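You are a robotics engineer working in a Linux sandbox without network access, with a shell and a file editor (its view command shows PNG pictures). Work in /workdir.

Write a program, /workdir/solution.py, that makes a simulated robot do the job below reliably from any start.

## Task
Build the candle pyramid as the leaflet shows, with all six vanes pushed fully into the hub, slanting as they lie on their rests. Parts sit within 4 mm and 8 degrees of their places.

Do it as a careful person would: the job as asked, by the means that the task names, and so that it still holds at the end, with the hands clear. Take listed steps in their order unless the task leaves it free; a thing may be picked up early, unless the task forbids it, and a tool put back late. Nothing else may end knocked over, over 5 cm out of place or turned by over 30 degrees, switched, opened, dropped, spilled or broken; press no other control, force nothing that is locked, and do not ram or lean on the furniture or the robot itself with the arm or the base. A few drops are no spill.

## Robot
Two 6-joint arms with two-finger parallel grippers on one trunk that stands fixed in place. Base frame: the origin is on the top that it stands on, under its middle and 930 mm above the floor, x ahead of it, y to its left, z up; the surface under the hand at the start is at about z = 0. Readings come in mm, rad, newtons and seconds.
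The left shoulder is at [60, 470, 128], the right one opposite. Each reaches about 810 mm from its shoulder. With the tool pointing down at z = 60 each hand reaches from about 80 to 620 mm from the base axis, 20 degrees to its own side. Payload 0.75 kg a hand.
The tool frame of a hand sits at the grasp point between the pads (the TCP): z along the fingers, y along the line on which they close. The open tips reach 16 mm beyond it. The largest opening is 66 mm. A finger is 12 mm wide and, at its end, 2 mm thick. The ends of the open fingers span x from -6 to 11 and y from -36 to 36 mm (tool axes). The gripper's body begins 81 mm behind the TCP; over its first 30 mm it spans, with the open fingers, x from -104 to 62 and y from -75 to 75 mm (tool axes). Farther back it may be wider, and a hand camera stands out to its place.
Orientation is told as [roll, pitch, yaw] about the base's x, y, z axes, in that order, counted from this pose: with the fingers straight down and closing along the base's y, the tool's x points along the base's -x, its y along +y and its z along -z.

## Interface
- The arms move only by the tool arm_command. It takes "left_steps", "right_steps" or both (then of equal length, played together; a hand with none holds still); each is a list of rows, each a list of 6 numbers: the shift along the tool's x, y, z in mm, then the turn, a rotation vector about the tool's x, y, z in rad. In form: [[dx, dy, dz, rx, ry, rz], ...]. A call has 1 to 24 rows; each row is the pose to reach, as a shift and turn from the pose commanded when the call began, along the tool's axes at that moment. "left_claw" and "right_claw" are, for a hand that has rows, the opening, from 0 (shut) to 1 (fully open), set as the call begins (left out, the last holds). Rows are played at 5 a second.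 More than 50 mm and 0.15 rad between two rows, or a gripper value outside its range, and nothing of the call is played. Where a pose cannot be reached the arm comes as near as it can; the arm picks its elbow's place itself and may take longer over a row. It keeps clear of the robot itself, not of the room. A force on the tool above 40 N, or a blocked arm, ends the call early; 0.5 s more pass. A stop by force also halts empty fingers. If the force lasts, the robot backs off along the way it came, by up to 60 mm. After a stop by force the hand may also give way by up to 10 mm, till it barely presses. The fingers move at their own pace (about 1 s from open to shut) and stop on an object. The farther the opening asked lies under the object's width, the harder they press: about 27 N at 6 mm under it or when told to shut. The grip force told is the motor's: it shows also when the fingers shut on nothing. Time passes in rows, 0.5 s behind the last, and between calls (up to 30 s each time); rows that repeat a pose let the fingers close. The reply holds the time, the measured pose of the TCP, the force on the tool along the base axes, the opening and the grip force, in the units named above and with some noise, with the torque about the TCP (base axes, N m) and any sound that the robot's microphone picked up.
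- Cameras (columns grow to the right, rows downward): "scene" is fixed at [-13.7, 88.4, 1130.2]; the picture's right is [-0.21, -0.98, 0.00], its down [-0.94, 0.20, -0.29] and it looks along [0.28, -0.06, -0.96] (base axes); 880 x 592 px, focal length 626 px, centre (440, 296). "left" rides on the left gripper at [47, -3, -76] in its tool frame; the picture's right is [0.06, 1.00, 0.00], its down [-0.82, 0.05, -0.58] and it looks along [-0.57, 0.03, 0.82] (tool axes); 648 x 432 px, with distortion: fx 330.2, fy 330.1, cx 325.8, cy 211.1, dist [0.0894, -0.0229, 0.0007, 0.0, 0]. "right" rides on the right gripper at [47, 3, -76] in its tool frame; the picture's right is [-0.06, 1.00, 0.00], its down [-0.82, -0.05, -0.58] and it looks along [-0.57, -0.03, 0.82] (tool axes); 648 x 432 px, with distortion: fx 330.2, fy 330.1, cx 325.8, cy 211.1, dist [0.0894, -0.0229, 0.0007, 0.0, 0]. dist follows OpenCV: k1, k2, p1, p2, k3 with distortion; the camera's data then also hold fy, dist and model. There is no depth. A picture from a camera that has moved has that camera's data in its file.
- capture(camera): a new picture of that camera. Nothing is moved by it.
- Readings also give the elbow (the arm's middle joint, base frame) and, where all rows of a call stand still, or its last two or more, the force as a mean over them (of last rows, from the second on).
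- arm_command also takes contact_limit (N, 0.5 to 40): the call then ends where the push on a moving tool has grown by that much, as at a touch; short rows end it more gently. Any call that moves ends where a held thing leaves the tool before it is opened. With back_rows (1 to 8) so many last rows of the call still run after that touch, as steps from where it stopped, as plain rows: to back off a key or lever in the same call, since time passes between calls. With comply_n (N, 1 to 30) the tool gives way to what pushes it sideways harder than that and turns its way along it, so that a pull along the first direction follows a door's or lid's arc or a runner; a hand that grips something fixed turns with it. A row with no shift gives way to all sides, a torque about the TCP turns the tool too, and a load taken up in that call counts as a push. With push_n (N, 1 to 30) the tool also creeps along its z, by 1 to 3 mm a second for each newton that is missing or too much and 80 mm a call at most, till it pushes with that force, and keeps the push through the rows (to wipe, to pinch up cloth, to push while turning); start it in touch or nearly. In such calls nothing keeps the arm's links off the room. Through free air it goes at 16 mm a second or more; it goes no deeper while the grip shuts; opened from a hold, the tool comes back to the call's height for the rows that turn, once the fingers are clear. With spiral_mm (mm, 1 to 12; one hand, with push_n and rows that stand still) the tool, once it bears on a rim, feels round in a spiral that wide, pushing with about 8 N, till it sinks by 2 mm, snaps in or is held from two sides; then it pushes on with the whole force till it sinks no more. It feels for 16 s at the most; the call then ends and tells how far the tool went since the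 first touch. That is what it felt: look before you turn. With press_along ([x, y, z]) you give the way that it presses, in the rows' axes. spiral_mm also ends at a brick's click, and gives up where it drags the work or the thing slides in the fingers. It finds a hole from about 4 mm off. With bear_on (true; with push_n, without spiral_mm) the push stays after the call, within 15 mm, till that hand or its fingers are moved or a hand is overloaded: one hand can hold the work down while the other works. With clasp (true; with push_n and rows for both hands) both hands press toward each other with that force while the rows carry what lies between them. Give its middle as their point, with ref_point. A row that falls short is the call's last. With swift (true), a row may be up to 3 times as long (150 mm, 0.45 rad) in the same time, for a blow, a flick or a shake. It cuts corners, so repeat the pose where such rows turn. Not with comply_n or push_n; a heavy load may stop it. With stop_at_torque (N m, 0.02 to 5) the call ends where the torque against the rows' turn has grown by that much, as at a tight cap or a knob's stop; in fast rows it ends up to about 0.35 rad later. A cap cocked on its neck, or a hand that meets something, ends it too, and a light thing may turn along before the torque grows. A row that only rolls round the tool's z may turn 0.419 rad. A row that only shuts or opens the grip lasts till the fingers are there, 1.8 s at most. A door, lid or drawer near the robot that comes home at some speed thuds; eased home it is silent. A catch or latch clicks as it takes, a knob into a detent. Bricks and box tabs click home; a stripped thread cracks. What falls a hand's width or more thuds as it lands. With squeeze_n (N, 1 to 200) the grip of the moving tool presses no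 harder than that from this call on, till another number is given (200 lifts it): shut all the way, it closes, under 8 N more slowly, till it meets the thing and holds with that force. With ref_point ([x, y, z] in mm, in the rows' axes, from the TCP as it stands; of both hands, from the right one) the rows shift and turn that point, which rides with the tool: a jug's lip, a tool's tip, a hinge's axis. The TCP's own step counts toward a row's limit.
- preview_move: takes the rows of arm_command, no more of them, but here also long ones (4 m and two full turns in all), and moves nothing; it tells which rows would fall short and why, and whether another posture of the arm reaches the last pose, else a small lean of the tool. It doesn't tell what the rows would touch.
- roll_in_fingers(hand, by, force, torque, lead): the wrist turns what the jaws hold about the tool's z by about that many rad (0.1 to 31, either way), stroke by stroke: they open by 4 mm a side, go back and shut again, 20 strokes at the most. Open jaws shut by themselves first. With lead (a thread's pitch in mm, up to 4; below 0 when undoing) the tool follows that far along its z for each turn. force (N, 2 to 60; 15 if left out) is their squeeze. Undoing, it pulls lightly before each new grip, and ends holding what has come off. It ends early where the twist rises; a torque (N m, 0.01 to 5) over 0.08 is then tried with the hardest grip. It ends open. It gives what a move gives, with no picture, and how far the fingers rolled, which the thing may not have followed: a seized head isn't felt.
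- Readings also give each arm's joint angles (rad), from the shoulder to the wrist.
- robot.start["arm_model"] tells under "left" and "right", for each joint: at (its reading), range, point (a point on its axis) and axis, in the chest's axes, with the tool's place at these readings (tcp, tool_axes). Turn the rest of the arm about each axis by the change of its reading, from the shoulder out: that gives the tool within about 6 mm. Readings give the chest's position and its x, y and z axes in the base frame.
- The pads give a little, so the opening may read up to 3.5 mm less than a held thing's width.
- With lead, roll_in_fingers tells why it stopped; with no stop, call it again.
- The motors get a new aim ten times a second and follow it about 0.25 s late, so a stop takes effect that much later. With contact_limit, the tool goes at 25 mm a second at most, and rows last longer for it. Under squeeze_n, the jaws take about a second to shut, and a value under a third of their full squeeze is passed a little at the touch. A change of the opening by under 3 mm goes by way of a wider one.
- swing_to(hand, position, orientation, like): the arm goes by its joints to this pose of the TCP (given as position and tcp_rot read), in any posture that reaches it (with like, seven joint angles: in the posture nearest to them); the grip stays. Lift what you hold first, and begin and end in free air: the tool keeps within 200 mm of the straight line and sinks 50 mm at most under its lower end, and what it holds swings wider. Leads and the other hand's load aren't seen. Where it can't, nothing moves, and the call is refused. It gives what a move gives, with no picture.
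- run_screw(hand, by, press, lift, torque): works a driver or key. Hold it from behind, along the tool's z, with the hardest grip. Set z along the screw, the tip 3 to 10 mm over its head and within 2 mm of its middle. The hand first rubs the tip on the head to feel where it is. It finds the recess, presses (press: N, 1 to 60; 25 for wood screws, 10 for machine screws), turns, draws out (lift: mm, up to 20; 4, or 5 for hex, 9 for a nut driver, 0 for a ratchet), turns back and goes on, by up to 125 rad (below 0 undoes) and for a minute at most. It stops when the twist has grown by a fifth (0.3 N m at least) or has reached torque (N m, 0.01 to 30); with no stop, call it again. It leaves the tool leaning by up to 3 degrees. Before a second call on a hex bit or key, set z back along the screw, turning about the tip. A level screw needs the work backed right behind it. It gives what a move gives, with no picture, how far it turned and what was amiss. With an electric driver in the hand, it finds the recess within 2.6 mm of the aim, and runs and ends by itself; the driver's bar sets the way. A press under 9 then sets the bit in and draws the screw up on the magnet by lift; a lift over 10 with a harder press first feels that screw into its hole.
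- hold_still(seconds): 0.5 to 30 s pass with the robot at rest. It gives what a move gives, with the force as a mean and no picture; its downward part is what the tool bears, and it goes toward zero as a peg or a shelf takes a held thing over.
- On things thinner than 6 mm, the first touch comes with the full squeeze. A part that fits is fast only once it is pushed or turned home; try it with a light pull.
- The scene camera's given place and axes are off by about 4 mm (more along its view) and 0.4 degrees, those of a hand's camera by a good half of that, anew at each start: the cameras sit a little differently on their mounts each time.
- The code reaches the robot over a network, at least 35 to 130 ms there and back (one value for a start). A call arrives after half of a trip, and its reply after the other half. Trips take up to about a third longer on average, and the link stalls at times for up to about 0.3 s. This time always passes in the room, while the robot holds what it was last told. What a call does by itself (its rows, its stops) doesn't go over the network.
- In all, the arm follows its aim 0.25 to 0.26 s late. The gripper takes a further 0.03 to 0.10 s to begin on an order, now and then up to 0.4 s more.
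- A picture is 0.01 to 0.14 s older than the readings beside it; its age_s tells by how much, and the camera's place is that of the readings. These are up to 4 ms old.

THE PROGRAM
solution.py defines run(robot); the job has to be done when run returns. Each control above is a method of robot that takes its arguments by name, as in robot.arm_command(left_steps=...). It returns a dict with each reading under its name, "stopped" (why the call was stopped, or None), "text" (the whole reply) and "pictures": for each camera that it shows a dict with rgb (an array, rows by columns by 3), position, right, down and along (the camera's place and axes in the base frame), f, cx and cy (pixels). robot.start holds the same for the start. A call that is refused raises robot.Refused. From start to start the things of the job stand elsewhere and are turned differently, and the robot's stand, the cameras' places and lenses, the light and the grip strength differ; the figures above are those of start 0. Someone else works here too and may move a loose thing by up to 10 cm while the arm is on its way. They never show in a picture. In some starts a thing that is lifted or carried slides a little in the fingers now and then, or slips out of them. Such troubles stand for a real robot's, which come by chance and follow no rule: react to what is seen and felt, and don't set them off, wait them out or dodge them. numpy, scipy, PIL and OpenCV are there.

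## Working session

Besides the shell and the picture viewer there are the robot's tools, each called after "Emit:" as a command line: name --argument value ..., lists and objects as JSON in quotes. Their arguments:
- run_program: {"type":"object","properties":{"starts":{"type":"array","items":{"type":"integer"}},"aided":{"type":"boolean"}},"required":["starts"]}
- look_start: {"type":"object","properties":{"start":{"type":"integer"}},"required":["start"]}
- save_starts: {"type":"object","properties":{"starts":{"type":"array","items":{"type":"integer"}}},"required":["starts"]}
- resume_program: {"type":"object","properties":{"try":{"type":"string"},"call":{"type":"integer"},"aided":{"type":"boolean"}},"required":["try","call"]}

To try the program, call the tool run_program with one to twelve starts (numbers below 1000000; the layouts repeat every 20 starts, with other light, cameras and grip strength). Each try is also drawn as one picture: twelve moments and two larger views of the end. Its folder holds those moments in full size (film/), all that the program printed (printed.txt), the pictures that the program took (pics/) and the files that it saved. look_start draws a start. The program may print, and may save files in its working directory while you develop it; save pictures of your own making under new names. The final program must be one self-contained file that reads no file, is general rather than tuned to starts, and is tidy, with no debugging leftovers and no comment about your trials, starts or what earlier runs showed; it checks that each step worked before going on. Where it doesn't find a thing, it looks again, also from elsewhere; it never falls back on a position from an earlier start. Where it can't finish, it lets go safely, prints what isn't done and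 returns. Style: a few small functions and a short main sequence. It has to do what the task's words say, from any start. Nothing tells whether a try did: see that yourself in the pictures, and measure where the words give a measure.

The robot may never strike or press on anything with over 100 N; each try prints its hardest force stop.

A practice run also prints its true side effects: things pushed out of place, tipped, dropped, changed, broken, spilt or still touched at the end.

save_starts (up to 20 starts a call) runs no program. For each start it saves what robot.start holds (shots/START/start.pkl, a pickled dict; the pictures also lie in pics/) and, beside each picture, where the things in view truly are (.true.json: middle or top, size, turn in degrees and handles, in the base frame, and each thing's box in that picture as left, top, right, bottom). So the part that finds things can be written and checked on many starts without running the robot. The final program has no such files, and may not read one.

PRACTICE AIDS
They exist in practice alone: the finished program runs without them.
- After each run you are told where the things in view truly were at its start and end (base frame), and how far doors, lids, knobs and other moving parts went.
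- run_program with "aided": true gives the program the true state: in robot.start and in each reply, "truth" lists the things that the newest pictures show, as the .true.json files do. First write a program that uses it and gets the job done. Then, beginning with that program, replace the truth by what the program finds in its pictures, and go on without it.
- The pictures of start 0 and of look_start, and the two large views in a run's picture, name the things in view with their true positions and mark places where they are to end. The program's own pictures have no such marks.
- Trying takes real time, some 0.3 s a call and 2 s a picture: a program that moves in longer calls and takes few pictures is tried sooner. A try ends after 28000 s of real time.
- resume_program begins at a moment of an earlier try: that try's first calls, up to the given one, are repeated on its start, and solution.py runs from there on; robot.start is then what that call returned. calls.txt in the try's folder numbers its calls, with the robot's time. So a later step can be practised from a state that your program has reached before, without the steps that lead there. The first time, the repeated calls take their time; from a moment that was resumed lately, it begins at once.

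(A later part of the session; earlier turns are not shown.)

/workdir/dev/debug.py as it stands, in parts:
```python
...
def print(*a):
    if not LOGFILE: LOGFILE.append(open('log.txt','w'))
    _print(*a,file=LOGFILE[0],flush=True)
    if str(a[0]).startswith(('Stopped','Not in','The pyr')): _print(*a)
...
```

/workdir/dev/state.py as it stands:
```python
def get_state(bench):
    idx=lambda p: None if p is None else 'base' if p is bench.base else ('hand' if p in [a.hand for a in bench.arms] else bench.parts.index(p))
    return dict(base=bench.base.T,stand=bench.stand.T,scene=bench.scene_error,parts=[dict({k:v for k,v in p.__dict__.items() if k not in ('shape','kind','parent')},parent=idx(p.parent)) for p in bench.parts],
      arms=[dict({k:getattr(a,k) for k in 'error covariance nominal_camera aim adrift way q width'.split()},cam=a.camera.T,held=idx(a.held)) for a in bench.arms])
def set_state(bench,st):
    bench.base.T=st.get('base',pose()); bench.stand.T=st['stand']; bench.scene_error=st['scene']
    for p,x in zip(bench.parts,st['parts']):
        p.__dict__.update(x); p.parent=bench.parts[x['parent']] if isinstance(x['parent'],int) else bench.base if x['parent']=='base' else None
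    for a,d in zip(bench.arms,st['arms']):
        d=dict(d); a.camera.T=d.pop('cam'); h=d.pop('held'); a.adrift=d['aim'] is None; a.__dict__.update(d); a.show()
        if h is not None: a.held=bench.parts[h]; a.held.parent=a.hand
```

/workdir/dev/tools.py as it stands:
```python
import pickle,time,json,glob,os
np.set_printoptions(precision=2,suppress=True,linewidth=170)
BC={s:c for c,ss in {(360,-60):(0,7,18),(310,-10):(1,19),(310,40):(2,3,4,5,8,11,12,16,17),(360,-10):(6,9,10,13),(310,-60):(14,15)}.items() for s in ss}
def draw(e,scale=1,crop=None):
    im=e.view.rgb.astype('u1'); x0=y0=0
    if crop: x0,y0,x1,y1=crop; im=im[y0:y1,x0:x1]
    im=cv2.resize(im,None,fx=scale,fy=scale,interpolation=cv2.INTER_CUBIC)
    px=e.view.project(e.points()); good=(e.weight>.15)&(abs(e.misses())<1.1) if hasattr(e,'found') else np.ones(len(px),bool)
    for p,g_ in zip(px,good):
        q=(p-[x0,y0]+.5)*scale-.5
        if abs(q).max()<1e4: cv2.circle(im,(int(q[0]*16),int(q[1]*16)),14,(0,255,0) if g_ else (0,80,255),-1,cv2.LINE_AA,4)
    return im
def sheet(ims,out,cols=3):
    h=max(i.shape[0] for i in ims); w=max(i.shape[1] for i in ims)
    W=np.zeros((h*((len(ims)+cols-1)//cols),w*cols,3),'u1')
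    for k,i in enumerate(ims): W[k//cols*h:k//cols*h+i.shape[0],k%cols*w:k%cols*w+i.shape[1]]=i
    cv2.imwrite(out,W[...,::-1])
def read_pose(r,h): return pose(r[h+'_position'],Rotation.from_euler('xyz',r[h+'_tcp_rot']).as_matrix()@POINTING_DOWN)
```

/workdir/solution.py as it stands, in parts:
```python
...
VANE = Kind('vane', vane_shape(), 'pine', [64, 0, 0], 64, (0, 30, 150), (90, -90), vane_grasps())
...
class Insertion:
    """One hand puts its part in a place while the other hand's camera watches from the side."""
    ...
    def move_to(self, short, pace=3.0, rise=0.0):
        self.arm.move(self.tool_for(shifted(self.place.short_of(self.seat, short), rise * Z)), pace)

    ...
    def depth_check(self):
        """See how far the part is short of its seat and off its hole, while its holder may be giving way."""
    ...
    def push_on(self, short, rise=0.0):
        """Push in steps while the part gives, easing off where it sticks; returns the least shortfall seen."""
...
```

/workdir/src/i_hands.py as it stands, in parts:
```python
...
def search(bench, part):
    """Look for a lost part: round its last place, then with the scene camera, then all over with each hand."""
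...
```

View /tmp/m.png

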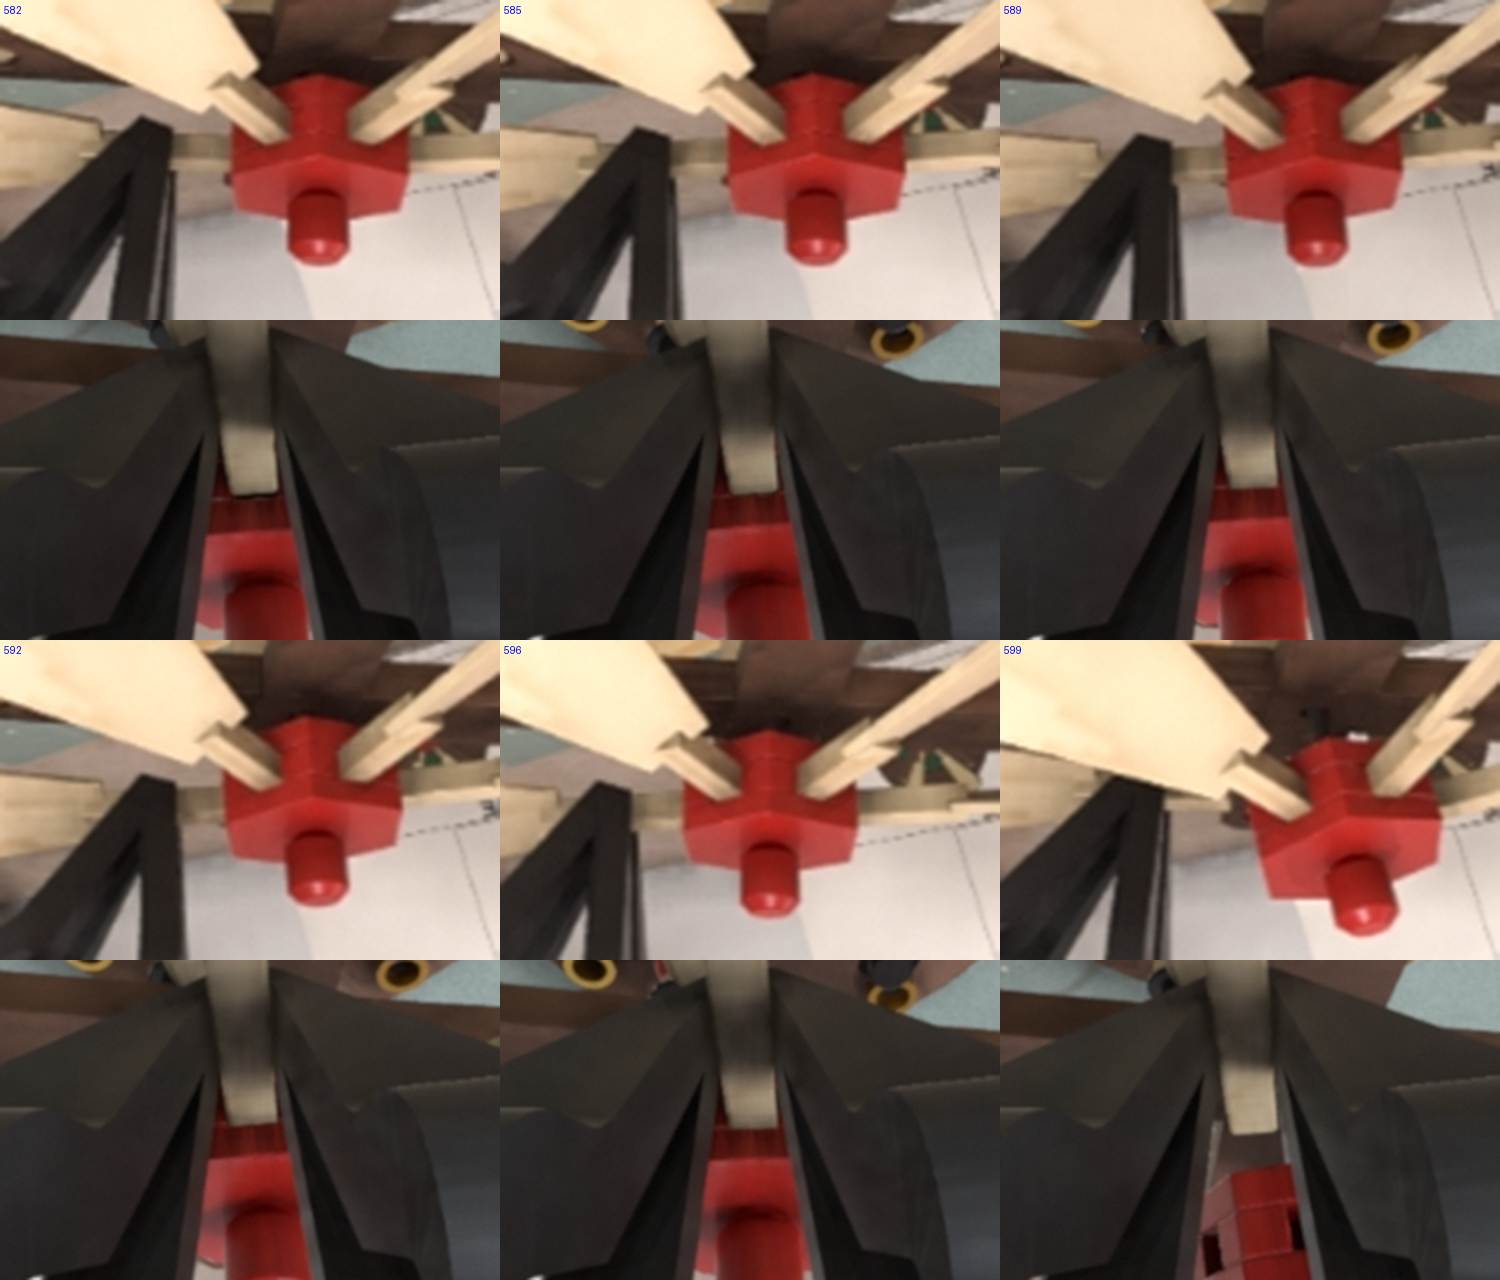

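```bash
cd /workdir; cat src/e_arm.py; grep -n "SOCKET\|SHAFT_\|BEARING\|HUB_\|CROSS_FOOT" src/f_parts.py | head -40
```

```text
# ---------------------------------------------------------------- the arms

UPPER_ARM, FOREARM, HAND, BEND = 305.85, 300.0, 199.75, np.arctan2(59.55, 300)
LOWEST = np.array([-3.0, -1.75, 0.36, -3.0, 0.2, -3.0])
HIGHEST = np.array([3.0, 1.18, 2.95, 3.0, 2.1, 3.0])
PARKED = rad([0, -48, 124, 0, 85, 0])
POINTING_DOWN = np.diag([-1.0, 1.0, -1.0])
FULL_OPENING = 66.0


def tool_axes(azimuth, lean=0, roll=0):
    """Fingers that lean from straight down toward the azimuth, then roll (degrees)."""
    return rot(rad(azimuth) * Z) @ rot(-rad(lean) * Y) @ POINTING_DOWN @ rot(rad(roll) * Z)


def links(q):
    """The upper arm, forearm and tool for these joint angles, from the shoulder."""
    swing = rot(q[0] * Z)
    upper, fore = swing @ rot((q[1] + BEND) * Y), swing @ rot((q[1] + q[2]) * Y)
    elbow, tool = UPPER_ARM * upper[:, 2], fore @ rot(q[3] * Z) @ rot(q[4] * Y) @ rot(q[5] * Z)
    return pose(R=upper), pose(elbow, fore), pose(elbow + FOREARM * fore[:, 2] + HAND * tool[:, 2], tool)


def joints(T):
    """The joint angles for one or many tool poses; the elbow is past its limit where they are out of reach."""
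    R = T[..., :3, :3]
    x, y, z = np.moveaxis(T[..., :3, 3] - HAND * R[..., 2], -1, 0)
    cos = (x * x + y * y + z * z - UPPER_ARM ** 2 - FOREARM ** 2) / (2 * UPPER_ARM * FOREARM)
    swing, bend = np.arctan2(y, x), np.arccos(np.clip(cos, -1, 1))
    upper = np.arctan2(np.hypot(x, y), z) - np.arctan2(FOREARM * np.sin(bend), UPPER_ARM + FOREARM * np.cos(bend))
    out = np.stack([np.cos(swing), np.sin(swing), 0 * swing], -1)
    along = out * np.sin(upper + bend)[..., None] + Z * np.cos(upper + bend)[..., None]
    aside = np.cross(Z, out)
    M = np.stack([np.cross(aside, along), aside, along], -2) @ R
    return np.stack([swing, upper - BEND, bend + BEND, np.arctan2(M[..., 1, 2], M[..., 0, 2]),
                     np.arccos(np.clip(M[..., 2, 2], -1, 1)), np.arctan2(M[..., 2, 1], -M[..., 2, 0])], -1)


def within_limits(q):
    return np.all((q > LOWEST) & (q < HIGHEST), -1)


def sag_and_friction(q):
    """By how much the joints give under the arm's weight, and by how much they trail when they move."""
    fore = np.sin(q[1] + q[2])
    load = max(np.sin(q[1] + BEND) + 0.55 * fore, 0)
    return rad([0, load, 0.55 * fore, 0, 0.1, 0]), rad([0.28, 0.15 + 0.45 * load, 0.42 * fore, 0.13, 0.15, 0.35])


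class Arm:
    """One arm: where it truly is, learnt from its camera, and moves that allow for its soft joints."""

    def __init__(self, robot, name, stand):
        self.robot, self.name, self.stand = robot, name, stand
        self.side = 1 if name == 'left' else -1
        self.shoulder = pose([60, 470 * self.side, 128])
        self.error = np.zeros(18)           # of the shoulder's pose, the joints' zeros and the tool's pose
        self.covariance = np.diag(np.r_[9, 9, 6, rad([0.4, 0.4, 0.4, 1.5, 1.5, 1.5, 2.5, 2.5, 2.5]),
                                        1.5, 1.5, 1.5, rad([0.3, 0.3, 0.3])] ** 2)
        self.upper, self.fore = Frame(pose(), link_shape()), Frame(pose(), link_shape())
        self.hand = Frame(pose(), gripper_shape())
        self.fingers = [Frame(pose(), finger_shape(side), self.hand) for side in (1, -1)]
        self.bodies = [*self.fingers, self.hand, self.fore, self.upper]
        self.camera = Frame(inv(self.tool_reading(robot.start)) @ camera_pose(robot.start['pictures'][name]))
        self.nominal_camera = self.camera.T
        self.aim, self.adrift, self.way = None, True, np.zeros(6)
        self.held, self.q, self.mishaps = None, None, []
        self.read(robot.start)

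    def tool_reading(self, reply):
        R = Rotation.from_euler('xyz', reply[self.name + '_tcp_rot']).as_matrix()
        return pose(reply[self.name + '_position'], R @ POINTING_DOWN)

    def read(self, reply):
        self.width = reply[self.name + '_gripper_width']
        self.take_reading(self.tool_reading(reply))

    def take_reading(self, T):
        q = joints(inv(self.shoulder) @ T)
        moved = 0 if self.q is None else min(norm(q - self.q), 1.0)
        self.covariance[12:, 12:] += spread(0.3, 0.06) ** 2 * moved
        self.q = q
        self.show()

    def root(self, error):
        return self.stand.T @ self.shoulder @ step(error[:6])

    def tool(self, q=None, error=None):
        """The tool's true pose at these joint readings."""
        q, error = self.q if q is None else q, self.error if error is None else error
        return self.root(error) @ links(q + error[6:12])[2] @ step(error[12:])

    def joints_for(self, T):
        return joints(inv(self.root(self.error)) @ T @ inv(step(self.error[12:]))) - self.error[6:12]

    def show(self, q=None, width=None):
        """Set the arm's bodies as they would stand at these joints, or as they stand now."""
        q, width = self.q if q is None else q, self.width if width is None else width
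        self.upper.T, self.fore.T, hand = (self.root(self.error) @ T for T in links(q + self.error[6:12]))
        self.hand.T = hand @ step(self.error[12:])
        for finger, side in zip(self.fingers, (1, -1)):
            finger.T = pose([0, side * width / 2, 0])

    def doubt(self):
        """How the tool's pose hangs on the errors, and its covariance."""
        T = self.tool()
        A = np.array([offset(T, self.tool(error=self.error + 1e-5 * d)) for d in np.eye(18)]).T / 1e-5
        return A, A @ self.covariance @ A.T + spread(0.15, 0.03) ** 2

    def learn(self, T, covariance):
        """Take in the tool's pose as a picture has shown it."""
        A, before = self.doubt()
        gain = self.covariance @ A.T @ np.linalg.inv(before)
        self.error = self.error + gain @ offset(self.tool(), T)
        self.covariance = self.covariance - gain @ (before - covariance) @ gain.T
        self.show()

    def strain(self, q):
        """A cost for joints near their limits or near where a step went wrong; infinite out of reach."""
        near = np.clip(1 - np.minimum(q - LOWEST, HIGHEST - q) / [0.3, 0.3, 0.8, 0.3, 0.5, 0.3], 0, 1)
        cost = np.sum(near ** 2 * [2, 2, 3, 2, 2, 2], -1) + 0.1 * q[..., 3] ** 2
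        cost += sum(2 * np.exp(-np.sum((q - mishap) ** 2, -1) / 0.15) for mishap in self.mishaps)
        return np.where(within_limits(q), cost, np.inf)

    def command(self, rows, **options):
        try:
            reply = self.robot.arm_command(**{self.name + '_steps': np.asarray(rows, float).tolist()}, **options)
        except self.robot.Refused as refusal:
            self.adrift = True
            raise Failed(f'the {self.name} arm refused a move: {refusal}')
        trouble = reply['stopped'] or ('short by' in reply['text'] and 'a pose was out of reach')
        self.read(self.robot.hold_still(seconds=1) if trouble else reply)
        self.adrift |= bool(trouble)
        if self.held and self.width < 1.2:
            part, self.held = self.held, None
            part.last_place = part.middle()
            part.lose()
            raise Failed(f'the {part.kind.name} left the fingers')
        if trouble:
            raise Failed(f'the {self.name} arm was stopped: {trouble}')

    def take_up(self):
        """Make the commanded pose known again; where that is refused, the readings stand in for it."""
        self.aim, self.way = self.q - sag_and_friction(self.q)[0], np.zeros(6)
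        T = self.shoulder @ links(self.aim)[2]
        angles = Rotation.from_matrix(T[:3, :3] @ POINTING_DOWN).as_euler('xyz')
        with contextlib.suppress(self.robot.Refused):
            self.read(self.robot.swing_to(hand=self.name, position=T[:3, 3].tolist(), orientation=angles.tolist()))
            self.adrift = False

    def send(self, aims):
        for first in range(0, len(aims), 24):
            start, chunk = links(self.aim)[2], aims[first:first + 24]
            self.aim = chunk[-1]
            self.command([offset(start, links(q)[2]) for q in chunk])

    def follow(self, path, pace=45.0):
        """Go through these joint positions, by no more than `pace` mm a row."""
        if self.adrift:
            self.take_up()
        aims, last = [self.aim], self.q
        for q in path:
            sag, friction = sag_and_friction(q)
            self.way = np.clip(self.way + (q - last) / rad(0.15), -1, 1)
            aims += subdivide(aims[-1], q - sag + friction * self.way, pace)
            last = q
        self.send(aims[1:])

    def reach(self, poses):
        path = self.joints_for(np.array(poses))
        if not within_limits(path).all():
            raise Failed(f'the {self.name} arm cannot reach')
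        return path

    def move(self, T, pace):
        """Go straight to a tool pose."""
        start = self.tool()
        v = offset(start, T)
        count = int(max(norm(v[:3]) / (0.7 * pace), norm(v[3:]) / 0.1)) + 1
        self.follow(self.reach([start @ step(v * (k + 1) / count) for k in range(count)]), pace)

    def run_up(self, T, way):
        """Come to a pose along `way` with every joint moving, so that friction leaves much the same miss each time."""
        line = self.reach([shifted(T, -way * back) for back in (32, 24, 17, 11, 7, 4.5, 2.7, 1.2, 0)])
        span = line[-1] - line[0]
        extra = np.sign(span) * np.maximum(rad([0.5, 0.9, 0.7, 0.6, 0.6, 0.8]) - abs(span), 0)
        path = line - np.outer([1, 0.65, 0.3, 0, 0, 0, 0, 0, 0], extra)
        self.follow([line[2], path[0], *path])

    def ease(self):
        """Stop pressing and stay."""
        self.way = np.zeros(6)
        self.follow([self.q])

    def grip(self, width):
        self.command(np.zeros((1, 6)), **{self.name + '_claw': width / FULL_OPENING})


def subdivide(a, b, pace):
    """Joint positions from a to b that are each within a row's step of the last."""
    for count in itertools.count(1):
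        path = np.linspace(a, b, count + 1)
        tools = [links(q)[2] for q in path]
        steps = np.array([offset(A, B) for A, B in zip(tools, tools[1:])]).reshape(-1, 2, 3)
        if np.all(np.linalg.norm(steps, axis=2) < [pace, 0.14]):
            return list(path[1:])
153:    for pixel, storey in itertools.product(patches(view, part.kind, others), (30, HUB_FOOT)):
```

```bash
cd /workdir; cat dev/mk.sh; ls dev; ls runs | tail -80 | tr '\n' ' '; grep -n "SOCKET_DEPTH\b.*=\|SHAFT_FOOT.*=\|BEARING_TOP.*=\|HUB_FOOT.*=\|SOCKET_HEIGHT.*=" src/*.py | head; grep -n "vane" runs/029_start*/printed.txt | head -5
```

```text
#!/bin/sh
# mk.sh [resume-state] [extra file]: solution.py with development hooks
cd /workdir; (cat src/[a-y]_*.py dev/tools.py dev/state.py; echo "RESUME='$1'"; cat dev/debug.py $2) > solution.py; python3 -m py_compile solution.py
a_ctl.py
bad.sh
base0.py
brief.sh
debug.py
dry.sh
dump.py
dv.py
e_ctl.py
e_fric.py
ed.py
ev.sh
fake.py
fk.py
kin0.py
land.py
lay.py
mk.sh
mont.py
moved.py
p1.py
params.py
plan.py
plot.py
pmodel.py
prof.py
push.py
replay.py
state.py
strokes.py
t1.py
t10.py
t11.py
t12.py
t13.py
t14.py
t15.py
t16.py
t17.py
t18.py
t19.py
t2.py
t20.py
t21.py
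t22.py
t23.py
t24.py
t25.py
t26.py
t3.py
t4.py
t5.py
t6.py
t7.py
t8.py
t9.py
tools.py
x1.py
x2.py
x3.py
x_abort.py
x_drop.py
x_early.py
x_move.py
x_sing.py
027_start157 027_start158 027_start159 027_start160 027_start161 027_start162 027_start163 028_start164 028_start165 028_start166 028_start167 028_start168 028_start169 028_start170 028_start171 028_start172 028_start173 028_start174 028_start183 029_start175 029_start176 029_start177 029_start178 029_start179 029_start180 029_start181 029_start182 029_start184 029_start185 029_start186 029_start187 030_start188 030_start189 030_start190 030_start191 030_start192 030_start193 030_start194 030_start195 030_start196 030_start197 030_start198 030_start199 031_start199 032_start194 033_start160 033_start161 033_start162 033_start166 034_start200 034_start201 034_start202 034_start203 034_start204 034_start205 034_start206 034_start207 034_start208 034_start209 034_start210 034_start211 035_start212 035_start213 035_start214 035_start215 035_start216 035_start217 035_start218 035_start219 035_start220 035_start222 035_start223 035_start227 fake fake0 fake10 fake13 fake14 fake2 fake3 src/c_model.py:5:MAT_TOP, BASE_TOP, BEARING_TOP = 12.0, 32.0, 36.0
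src/c_model.py:10:HUB_FLAT, SOCKET_HEIGHT, SOCKET_DEPTH, VANE_LENGTH = 22.0, 11.0, 13.8, 110.0
src/c_model.py:11:SHAFT_FOOT, PILLAR_FOOT, CROSS_FOOT, HUB_FOOT = 24.4, 21.0, 142.0, 166.0
src/j_job.py:33:        return Place(base, seats, BEARING_TOP - SHAFT_FOOT, costs=facing_costs(bench, seats, 3))
src/j_job.py:47:        return Place(base, seats, SHAFT_FOOT + SHAFT_LENGTH - HUB_FOOT, costs=facing_costs(bench, seats, 6))
```

```bash
cd /workdir; f=$(ls -d runs/029_* | head -1); tail -75 $f/printed.txt | cut -c1-170
```

```text
The pyramid is built.
```

```bash
cd /workdir; f=$(ls -d runs/029_* | head -1); ls $f | head -20; cat dev/debug.py | head -150; cat dev/strokes.py; cat dev/ev.sh
```

```text
K001.pkl
K002.pkl
K003.pkl
K004.pkl
K005.pkl
K006.pkl
K007.pkl
K008.pkl
K009.pkl
K010.pkl
K011.pkl
K012.pkl
K013.pkl
K014.pkl
K015.pkl
K016.pkl
K017.pkl
K018.pkl
K019.pkl
K020.pkl

# ---- development hooks
_print=print; LOGFILE=[]
def print(*a):
    if not LOGFILE: LOGFILE.append(open('log.txt','w'))
    _print(*a,file=LOGFILE[0],flush=True)
    if str(a[0]).startswith(('Stopped','Not in','The pyr')): _print(*a)
LOG=dict(follow=[],calls=[]); NLOOK=[0]; NCALL=[0]; NOW=[0.]
def fmt(T): return '%s tilt%.1f yaw%.1f'%(T[:3,3].round(1),angle_between(T[:3,2],Z),deg(heading(T[:3,0])))
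def desc(T): return 'az%.0f lean%.0f %s'%(deg(heading(T[:3,2])),angle_between(T[:3,2],-Z),'up' if T[2,0]>0 else 'dn')
class Spy:
    def __init__(s,r): s.r=r; s.start=r.start; s.Refused=r.Refused
    def __getattr__(s,n):
        def f(**k):
            NCALL[0]+=1
            r=getattr(s.r,n)(**k)
            if r.get('time'): NOW[0]=r['time']
            extra=[l for l in r['text'].split('\n') if l and not l.startswith(('time','left_','right_','chest','stops so far')) and 'joints allow a turn' not in l] if n!='capture' else []
            if r.get('stopped') or extra: print('  ! call',NCALL[0],n,r.get('stopped'),extra)
            return r
        return f
_look=look
def look(bench,arms,doubts=None,earlier=()):
    t=time.process_time(); before=[a.tool() for a in arms]; P0={p:p.T.copy() for p in doubts or {}}
    NLOOK[0]+=1; pickle.dump(dict(state=get_state(bench),call=NCALL[0],arms=[a.name for a in arms],doubts=[(bench.parts.index(p),r) for p,r in (doubts or {}).items()]),open('K%03d.pkl'%NLOOK[0],'wb'))
    fit=_look(bench,arms,doubts,earlier)
    s=' look%d c%d t%.0f'%(NLOOK[0],NCALL[0],NOW[0])
    for a,T in zip(arms,before):
        o=offset(T,a.tool()); s+=' %s %.1fmm %.2fd'%(a.name[0],norm(o[:3]),deg(norm(o[3:])))
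    s+=' marks %.2f/%d'%fit.support(*bench.landmarks())+' base %.2f'%fit.support(bench.base)[0]
    for p,T in P0.items():
        o=offset(T,p.T); s+=' | %s %.2f/%d d%.1f,%.1f %s'%(p.kind.name,*fit.support(p),norm(o[:3]),deg(norm(o[3:])),fmt(p.world()))
    print(s+' cpu%.1f'%(time.process_time()-t))
    ims=[draw(e) for e in fit.edges[:len(arms)]]
    cv2.imwrite('L%03d.jpg'%NLOOK[0],np.hstack(ims)[...,::-1],[1,90])
    return fit
_peek=peek; LAST=['']
def peek(bench,doubts):
    P0={p:p.world() for p in doubts}
    NLOOK[0]+=1; pickle.dump(dict(state=get_state(bench),call=NCALL[0],arms=['left','right'],doubts=[(bench.parts.index(p),r) for p,r in doubts.items()]),open('K%03d.pkl'%NLOOK[0],'wb'))
    fit=_peek(bench,doubts)
    LAST[0]=' peek%d c%d t%.0f'%(NLOOK[0],NCALL[0],NOW[0])+''.join(' | %s %.2f/%d d%.1f,%.1f'%(p.kind.name,*fit.support(p),norm(offset(T,p.world())[:3]),deg(norm(offset(T,p.world())[3:]))) for p,T in P0.items())
    cv2.imwrite('L%03d.jpg'%NLOOK[0],np.hstack([draw(e) for e in fit.edges])[...,::-1],[1,90])
    return fit
_dc=Insertion.depth_check
def _depth_check(self):
    sf=self.place.shortfall; got=[]
    self.place.shortfall=lambda k,p:(got.append((sf(k,p),offset(self.place.poses[k],p.world()))),got[-1][0])[1]
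    r=_dc(self); del self.place.shortfall
    print(LAST[0],'=> short %.1f aside %.1f'%got[0][0][:2],'rot',deg(got[0][1][3:]).round(1),'off',got[0][1][:3].round(1),'' if r[0]<99 else 'REJECTED'); return r
Insertion.depth_check=_depth_check
_judge=judge
def judge(part,place):
    k=int(np.argmin([s[1]+.2*s[2] for s in [place.shortfall(k,part) for k in range(len(place.seats))]])); r=_judge(part,place)
    print(' judged',part.kind.name,r,'short %.1f aside %.1f turned %.1f'%place.shortfall(k,part)); return r
_ri=Insertion.run_in
def _run_in(self,d):
    _ri(self,d); print('   run_in',d,'miss',(self.part.world()[:3,3]-self.lead(d)[:3,3]).round(1),'nudge',self.nudge.round(1))
Insertion.run_in=_run_in
_ft=find_turn
def find_turn(bench,h,views):
    y=heading(h.T[:3,0]); _ft(bench,h,views); d=deg(wrap(heading(h.T[:3,0])-y))
    if abs(d)>1.5: print('   holes %s %.1f'%(h.kind.name[:3],d))
_follow=Arm.follow
def follow(self,path,*a,**k):
    q0=self.q; r=_follow(self,path,*a,**k)
    LOG['follow'].append((self.name,NOW[0],q0,np.array(path),self.aim,self.q,self.way.copy(),0,None,self.held.kind.name if self.held else None))
    return r
Arm.follow=follow
_bg=best_grasp; QUIET=[0]
def best_grasp(bench,part,place,arms):
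    t=time.process_time(); c,arm,g=_bg(bench,part,place,arms)
    if not QUIET[0]: print(' grasp',part.kind.name,arm.name,fmt(part.world()),None if g is None else desc(part.world()@g),'cost %.1f cpu%.1f'%(c,time.process_time()-t))
    return c,arm,g
_stg=staging
def staging(*a):
    QUIET[0]=1; t=time.process_time(); r=_stg(*a); QUIET[0]=0; print(' staging',r and len(r.seats),'cpu%.1f'%(time.process_time()-t)); return r
_grip=Arm.grip
def grip(self,w,**k):
    _grip(self,w,**k)
    if w==0: print('  gripped',self.width)
Arm.grip=grip
_id=identify
def identify(views,part):
    t=time.process_time(); r=_id(views,part); print(' identify',part.kind.name,r,fmt(part.T),'cpu%.1f'%(time.process_time()-t)); return r
def save_state(bench,tag):
    pickle.dump(get_state(bench),open('S%04d.pkl'%NCALL[0],'wb')); print('== state',tag,'call',NCALL[0],'t%.0f'%NOW[0])
def load_state(bench,f):
    set_state(bench,pickle.load(open(f,'rb'))); NCALL[0]=int(f[-8:-4])
_fp=fit_part
def fit_part(bench,part):
    save_state(bench,'before %s %d'%(part.kind.name,bench.parts.index(part))); return _fp(bench,part)
_ph=press_home; _tr=turn_rotor; _pa=put_aside
def press_home(bench,part):
    save_state(bench,'before press %d'%bench.parts.index(part)); return _ph(bench,part)
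def turn_rotor(bench,part):
    save_state(bench,'before rotor %d'%bench.parts.index(part)); _tr(bench,part); print('swing left %.0f'%deg(turn_to_face(bench,part.world()[:3,0])-np.pi/3))
_fb=follow_base
def follow_base(bench,views):
    try: _fb(bench,views)
    finally: print('swing base',fmt(bench.base.T))
def put_aside(bench,part): print('staging aside'); _pa(bench,part)
_ca=clear_away
def clear_away(bench,part,gap):
    r=_ca(bench,part,gap)
    if r: print('swing cleared')
    return r
_build=build
def build(bench):
    try: _build(bench)
    except Failed: raise
    except Exception:
        import traceback; print('Trace',traceback.format_exc()); raise
_fih=find_in_hand
def find_in_hand(part,seen):
    T=part.T; r=_fih(part,seen)
    if r: print('swing slid',offset(T,part.T)[:3].round(0),deg(offset(T,part.T)[3:]).round(0))
    return r
_run=run
def run(robot):
    try:
        robot=Spy(robot)
        if not RESUME: return _run(robot)
        robot.start=dict(robot.start,pictures=pickle.load(open('/workdir/shots/0/start.pkl','rb'))['pictures'])
        if 'left_position' not in robot.start: robot.start.update({k:v for k,v in robot.hold_still(seconds=.5).items() if k!='pictures'})
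        bench=Bench(robot); load_state(bench,'/workdir/runs/'+RESUME); resumed(bench)
    finally: pickle.dump(LOG,open('log.pkl','wb'))
def resumed(bench):
    try: build(bench)
    except Failed as e: print('Stopped:',e)
    finish(bench)
_route=route
def route(bench,arm,goal):
    t=time.process_time(); r=_route(bench,arm,goal); t=time.process_time()-t
    if t>1.5: print('  route cpu%.1f'%t)
    if r is None:
        print('no route',arm.name,deg(arm.q),deg(goal),[gap_at(bench,arm,q,20) for q in (arm.q,goal)])
    return r
_lift=lift
def lift(bench,arm):
    z=arm.tool()[2,3]; _lift(bench,arm); z=arm.tool()[2,3]-z
    if z>48: print('swing lifted %.0f'%z)
_sd=set_down
def set_down(bench,arm):
    z=arm.tool()[2,3]; print('swing set_down from',arm.held.middle().round()); p=arm.held; _sd(bench,arm); print('swing set_down at',p.middle().round())
"strokes.py OUT RUN... : replay the vane peeks; signed offsets in the socket's frame"
exec(open('/workdir/dev/replay.py').read())
import sys,re
rows=[]
for run in sys.argv[2:]:
    part=None; n=0; stroke=0
    for l in open(f'/workdir/runs/{run}/printed.txt'):
        l=l.strip()
        if l.startswith('== state'): part=l.split()[3:5]
        if l.startswith('run_in -'): n=0; stroke+=1
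        m=re.match(r'peek(\d+)',l)
        if m and part[0]=='vane':
            n+=1; logged=float(re.search(r'short (\S+)',l)[1]); r=dict(run=run,part=part[1],stroke=stroke,n=n,logged=logged,rej='REJ' in l,k=int(m[1]))
            if n<=2:
                b,arms,d=restore(run,int(m[1])); v=b.right.held; H=b.hub.world(); peek(b,d)
                S=min(b.hub.world()@np.array(SOCKETS),key=lambda T:norm(offset(T,v.world())[3:]))
                r.update(off=offset(S,v.world()),hub=offset(H@inv(b.hub.world())@S,S),tiltS=deg(S[2,:2]))
            rows.append(r)
pickle.dump(rows,open(sys.argv[1],'wb'))
#!/bin/sh
# ev.sh RUN : one line per part, with setbacks and notes
python3 - "$@" <<'P'
import sys,re
for run in sys.argv[1:]:
    print('####',run); out=''; last=None
    for l in open(f'/workdir/runs/{run}/'+('log.txt' if __import__('os').path.exists(f'/workdir/runs/{run}/log.txt') else 'printed.txt')):
        l=l.strip(); m=re.match(r'== state before (\w+) (\d+) call (\d+) t(\d+)',l)
        if m: out+='\n%s%s c%s t%s:'%(m[1][:3],m[2],m[3],m[4])
        elif l.startswith('grasp'): w=l.split(); out+=' '+w[2][0]+('NONE' if 'None' in l else '/'.join(re.findall(r'az\S+|lean\S+| up | dn ',l)).replace(' ',''))
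        elif l.startswith('gripped'): out+=' g'+l.split()[1]
        elif l.startswith('peek'): out+=' '+re.search(r'short (\S+)',l)[1]+('!' if 'REJ' in l else '')
        elif l.startswith('run_in -'): out+=' >'
        elif l.startswith('judged'): w=l.split(); out+='' if float(w[6])>30 else ' %s%s'%(w[2][0],w[4])
        elif l.startswith('!'): out+=' !'+re.sub(r"arm_command (None )?|call |out of reach, approached as far as the arm can: row \d+ |\(1 is at the shoulder\)",'',l[2:])[:75]
        elif l.startswith(('Setback','Stopped','Not in','The pyr','While','swing','staging','holes')): out+=' <'+l.replace('Setback: ','')[:50]+'>'
        elif l.startswith('identify') and 'False' in l: out+=' idF'
    seen=set()
    for l in out.split('\n'):
        if l not in seen: print(l[:int(__import__('os').environ.get('W',420))])
        seen.add(l)
P
```

```bash
cd /workdir; cat > dev/t27.py <<'E'
"vane strokes that ended in a retreat: how deep, and what the next look saw of the hub"
import re,glob,os,collections
tot=0; rows=[]; ends=collections.Counter()
for d in sorted(glob.glob('runs/0[23][0-9]_start*')):
    f=d+'/log.txt'
    if not os.path.exists(f): f=d+'/printed.txt'
    if int(d[5:8])<22: continue
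    part=None; seq=None
    for l in open(f):
        l=l.strip()
        if l.startswith('== state'): part=l.split()[3]; seq=None
        if part!='vane': continue
        if l.startswith('run_in -'): seq=[]; tot+=1
        elif l.startswith('peek') and seq is not None:
            seq.append((float(re.search(r'short (\S+)',l)[1]),'REJ' in l))
        elif l.startswith('look') and seq:
            m=re.search(r'\| hub (\S+) d([\d.]+),([\d.]+)',l); v=re.search(r'\| vane (\S+) d([\d.]+),([\d.]+)',l)
            best=min([s for s,r in seq if not r] or [99])
            if best>=13.8-5.5: rows.append((best,d[5:],l.split()[0],[s for s,r in seq],m and m.groups(),v and v.groups()))
            ends[int(min(best,15))]+=1
            seq=None
print(tot,len(rows),sorted(ends.items()))
for r in sorted(rows,key=lambda r:r[0])[:45]: print(r)
E
python3 dev/t27.py
```

```text
358 34 [(0, 313), (1, 6), (2, 2), (3, 1), (5, 1), (8, 1), (11, 3), (12, 2), (13, 16), (14, 9), (15, 4)]
(11.5, '023_start137', 'look178', [12.8, 12.1, 11.5], ('0.94/137', '0.5', '3.4'), ('0.83/177', '0.3', '0.3'))
(11.8, '029_start184', 'look110', [13.2, 12.6, 11.8], ('0.71/178', '0.2', '2.4'), ('0.75/207', '0.6', '0.4'))
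(11.9, '028_start169', 'look126', [12.6, 12.4, 11.9], ('0.82/145', '0.1', '0.4'), ('0.90/258', '0.2', '0.4'))
(12.3, '023_start137', 'look182', [12.9, 12.3, 13.0], ('0.95/140', '0.4', '3.0'), ('0.85/183', '0.4', '0.3'))
(12.8, '029_start187', 'look167', [13.3, 12.8], ('0.83/155', '0.1', '2.0'), ('0.72/198', '0.1', '0.1'))
(13.4, '030_start197', 'look144', [13.4, 13.4], ('0.89/178', '0.2', '1.7'), ('0.81/198', '0.6', '0.3'))
(13.5, '023_start137', 'look156', [13.5], ('0.92/142', '0.3', '0.7'), ('0.89/240', '0.1', '0.1'))
(13.5, '023_start137', 'look174', [13.5], ('0.89/130', '0.2', '1.4'), ('0.84/178', '0.2', '0.5'))
(13.5, '026_start148', 'look121', [13.5], ('0.80/159', '0.2', '0.6'), ('0.79/244', '0.1', '0.3'))
(13.6, '030_start197', 'look141', [13.6], ('0.83/175', '0.1', '0.9'), ('0.82/199', '0.3', '0.2'))
(13.6, '032_start194', 'look75', [13.6], ('0.84/162', '0.0', '1.1'), ('0.88/242', '0.3', '0.3'))
(13.7, '023_start139', 'look161', [13.7], ('0.67/143', '0.3', '2.6'), ('0.85/253', '0.1', '0.5'))
(13.7, '023_start139', 'look163', [13.7], ('0.67/145', '0.1', '4.3'), ('0.82/238', '0.1', '0.4'))
(13.7, '029_start175', 'look101', [13.7], ('0.92/185', '0.2', '1.9'), ('0.90/251', '0.5', '0.1'))
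(13.7, '030_start192', 'look144', [13.7], ('0.77/159', '0.1', '0.4'), ('0.69/205', '0.1', '0.4'))
(13.8, '023_start139', 'look165', [13.8], ('0.69/164', '0.4', '1.3'), ('0.84/239', '0.1', '0.2'))
(13.8, '028_start168', 'look139', [13.8], ('0.79/132', '0.6', '2.2'), ('0.77/213', '0.1', '0.2'))
(13.8, '031_start199', 'look89', [13.8], ('0.92/145', '0.1', '1.3'), ('0.88/237', '0.2', '0.2'))
(13.9, '026_start143', 'look170', [13.9], ('0.81/116', '0.1', '3.1'), ('0.85/227', '0.1', '0.0'))
(13.9, '026_start148', 'look107', [13.9], ('0.28/63', '1.2', '1.8'), ('0.81/239', '0.4', '0.4'))
(13.9, '030_start192', 'look164', [13.9], ('0.83/104', '0.4', '1.3'), ('0.82/222', '0.2', '0.1'))
(14.0, '026_start146', 'look128', [14.0], ('0.77/157', '0.2', '2.1'), ('0.88/224', '0.1', '0.1'))
(14.0, '030_start192', 'look115', [14.0], ('0.90/168', '0.2', '1.9'), ('0.79/216', '0.1', '0.1'))
(14.2, '023_start137', 'look103', [14.2], ('0.88/187', '0.2', '0.2'), ('0.78/202', '0.2', '0.5'))
(14.2, '026_start143', 'look138', [14.2], ('0.79/168', '0.1', '2.7'), ('0.79/225', '0.2', '0.1'))
(14.2, '029_start187', 'look169', [14.2], ('0.83/140', '0.3', '3.0'), ('0.77/213', '0.1', '0.5'))
(14.4, '023_start137', 'look128', [14.4], ('0.83/179', '0.3', '1.2'), ('0.81/247', '0.1', '0.3'))
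(14.4, '023_start139', 'look167', [14.4], ('0.67/141', '0.4', '3.1'), ('0.81/225', '0.1', '0.1'))
(14.4, '028_start165', 'look130', [14.4], ('0.79/124', '0.1', '0.6'), ('0.78/218', '0.3', '0.1'))
(14.4, '030_start196', 'look131', [14.4], ('0.74/140', '0.1', '1.4'), ('0.76/184', '0.1', '0.1'))
(99, '028_start174', 'look158', [13.9], ('0.82/132', '0.3', '2.5'), ('0.74/201', '0.1', '0.4'))
(99, '029_start185', 'look116', [14.0], ('0.77/160', '0.1', '1.9'), ('0.78/236', '0.2', '0.4'))
(99, '030_start188', 'look164', [13.9], ('0.85/155', '0.5', '1.0'), ('0.78/235', '0.4', '0.2'))
(99, '030_start189', 'look144', [14.2], ('0.89/178', '0.3', '3.3'), ('0.88/277', '0.1', '0.2'))
```

```bash
cd /workdir; grep -n "class Place" -A62 src/h_plan.py; grep -n "def find_in_socket" -A28 src/*.py | cut -d- -f2- | cut -c1-150; grep -n "def peek" -A18 src/*.py | cut -c1-150; grep -n -i "stem" src/c_model.py; cat dev/x_early.py
```

```text
159:class Place:
160-    """Where a part is to go: its seats on a holder (any will do) and the way in, in the part's axes.
161-
162-    `depth` is the length of the hole, and `costs` tell the handy seats from the awkward ones.
163-    """
164-
165-    def __init__(self, holder, seats, depth, way=-Z, costs=0.0):
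166-        self.holder, self.seats, self.depth, self.way, self.known = holder, np.array(seats), depth, way, {}
167-        self.costs = np.broadcast_to(costs, len(seats))
168-
169-    def only(self, k):
170-        return Place(self.holder, self.seats[k:k + 1], self.depth, self.way)
171-
172-    @property
173-    def poses(self):
174-        return self.holder.world() @ self.seats
175-
176-    def shortfall(self, k, part):
177-        """How far the part is short of a seat, how far off the seat's axis, and by how many degrees it is turned."""
178-        off = offset(self.poses[k], part.world())
179-        short = -off[:3] @ self.way
180-        return short, norm(off[:3] + short * self.way), deg(norm(off[3:]))
181-
182-    def entered(self, part):
183-        """The seat in whose hole the part sits, or None."""
184-        short, aside, turned = np.array([self.shortfall(k, part) for k in range(len(self.seats))]).T
185-        k = np.argmin(aside + 0.2 * turned)
186-        return k if -4 < short[k] < self.depth - 1 and aside[k] < 10 and turned[k] < 25 else None
187-
188-    def short_of(self, k, distance):
189-        """The part's pose this far short of a seat."""
190-        return self.holder.world() @ self.seats[k] @ pose(-self.way * distance)
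191-
192-
193-def turned_about(T, count):
194-    return [T @ turn(2 * np.pi * k / count * Z) for k in range(count)]
195-
196-
197-def choose_place(bench, arm, part, grip, place, start, known):
198-    """The cheapest of a place's poses for a part held with this grip (the tool's pose on the part)."""
199-    def crowded(k):
200-        T = place.short_of(k, place.depth / 4) @ grip
201-        key = (T.round(1) + 0.0).tobytes()
202-        if key not in known:
203-            known[key] = crowding(bench, arm, [T, high[k], backed(T, 45)], part.kind.width(grip) + 12)
204-        return known[key]
205-
206-    high = pose(30 * Z) @ place.short_of(slice(None), place.depth + 20) @ grip
207-    q = arm.joints_for(place.poses @ grip)
208-    strain = np.maximum(arm.strain(q), arm.strain(arm.joints_for(high)))
209-    return cheapest(strain + place.costs + 0.4 * travel(q, start), crowded, 40)
210-
211-
212-def seat_for(bench, arm, place):
213-    """The best of a place's seats for the part as the arm holds it now, or None."""
214-    return choose_place(bench, arm, arm.held, inv(arm.held.T), place, arm.q, {})[0] if len(place.seats) else None
215-
216-
217-def reach_for(bench, arm, part, grip):
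218-    """The cost of taking a part with this grip, and the best opening for that."""
219-    T, width = part.world() @ grip, part.kind.width(grip)
220-    poses = [T, backed(T, 25), backed(T, 55), shifted(T, 35 * Z)]
221-    openings = np.minimum([width + 14, width + 8], FULL_OPENING)
src/g_bench.py:208:def find_in_socket(bench, view, vane):
209-    """See if a lost vane sits in a socket that was thought to be free."""
210-    seats = free_seats(bench.hub, SOCKETS, bench.vanes)
211-    view.bodies.append(vane)
212-    for seat in seats:
213-        vane.parent, vane.T = bench.hub, seat
214-        fit = Fit([view], [vane], {vane: vane.spread(3, 3)})
215-        fit.sweep()
216-        if fit.refine((3, 2)).support(vane)[0] > 0.4 and fit.filled(vane) > 0.7:
217-            vane.T, vane.found, vane.sure = seat, True, True
218-            return True
219-    view.bodies.remove(vane)
220-    vane.lose()
221-    return False
222-
223-
224-def free_seats(holder, seats, parts):
225-    """The seats on a holder that none of these parts has taken."""
226-    return [T for T in seats
227-            if all(norm(apply(T, p.kind.middle) - apply(p.T, p.kind.middle)) > 35 for p in parts if p.parent is holder)]
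228-
229-
230-def identify(views, part):
231-    """Fit the part to the patch of its colour in the last view; True if the pictures bear that out."""
232-    part.ride(None)
233-    for view in views:
234-        view.bodies = [b for b in view.bodies if b is not part] + [part]
235-    tried, results, found = [], [(0, 0, part.T)], recognise(views[-1], part)
236-    for score, T in [(found[0][0] if found else 1, part.T)] + found:
src/g_bench.py:130:def peek(bench, doubts):
src/g_bench.py-131-    """Fit the doubted parts alone to a picture from each hand, for when the whole pyramid may be leaning."""
src/g_bench.py-132-    views = [hand_view(bench, arm) for arm in bench.arms]
src/g_bench.py-133-    fit = Fit(views, list(doubts), doubts)
src/g_bench.py-134-    for part, root in doubts.items():
src/g_bench.py-135-        fit_roughly(views, bench.riders(part), part, root)
src/g_bench.py-136-    return fit.refine((3, 2))
src/g_bench.py-137-
src/g_bench.py-138-
src/g_bench.py-139-def borne_out(fit, part):
src/g_bench.py-140-    """Whether the pictures show the part's edges; where these are faint, its colour must fill its outline."""
src/g_bench.py-141-    share, count = fit.support(part)
src/g_bench.py-142-    return count > 12 and (share > 0.45 or share > 0.2 and fit.filled(part) > 0.8)
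src/g_bench.py-143-
src/g_bench.py-144-
src/g_bench.py-145-def missing(fit, part):
src/g_bench.py-146-    """Whether the part should show well in the pictures, and does not."""
src/g_bench.py-147-    return fit.expected(part) > 40 and fit.support(part)[0] < 0.25 and fit.filled(part) < 0.5
src/g_bench.py-148-
_mt=Insertion.move_to; PROV=[0]
def _move_to(self,short,pace=3.0):
    if PROV[0] and self.part.kind is VANE and self.bench.vanes.index(self.part)%2==0: short=max(short,6.0)
    _mt(self,short,pace)
Insertion.move_to=_move_to
_run2=run
def run(robot):
    PROV[0]=int(abs(robot.start['pictures']['scene']['position'][0])*10)%3==0
    if PROV[0]: print('swing PROVOKED')
    _run2(robot)
```

```bash
cd /workdir; cat > dev/x_shallow.py <<'E'

TESTED=[]
class Shallow(Exception): pass
_po=Insertion.push_on
def _push_on(self,short,rise=0.0):
    depth=self.place.depth
    if self.part.kind is not VANE or self.part in TESTED or not short<depth-0.3 or not getattr(self,'testing',0): return _po(self,short,rise)
    for i in range(5):
        if short<depth-2.2: break
        self.move_to(short-(2.2+0.6*i),rise=rise)
        short=min(short,self.depth_check()[0])
    if depth-5.5<=short<depth-2.2:
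        TESTED.append(self.part); raise Shallow(short)
    return _po(self,short,rise)
Insertion.push_on=_push_on
_en=Insertion.enter
def _enter(self):
    self.testing=1
    try: return _en(self)
    except Shallow as e: short=e.args[0]
    depth=self.place.depth; self.testing=0
    if sum(p.parent is self.bench.hub for p in self.bench.vanes)<5:
        print('swing LETGO in %.1f'%(depth-short)); return short
    self.move_to(short-1.5,rise=4.0); short=min(short,self.depth_check()[0])
    if short<depth-5.5:
        print('swing WENT in %.1f'%(depth-short)); return short
    self.move_to(depth+7,8.0,5*self.relief); now=self.depth_check()[0]
    print('swing RETREAT from %.1f now %.1f'%(depth-short,depth-now))
    if now<depth:
        self.move_to(short-2); return self.push_on(min(short,self.depth_check()[0]))
    return _en(self)
Insertion.enter=_enter
E
cp solution.py bak/solution_clean_035.py; sh dev/mk.sh "" dev/x_shallow.py
```

```text
(no output)
```

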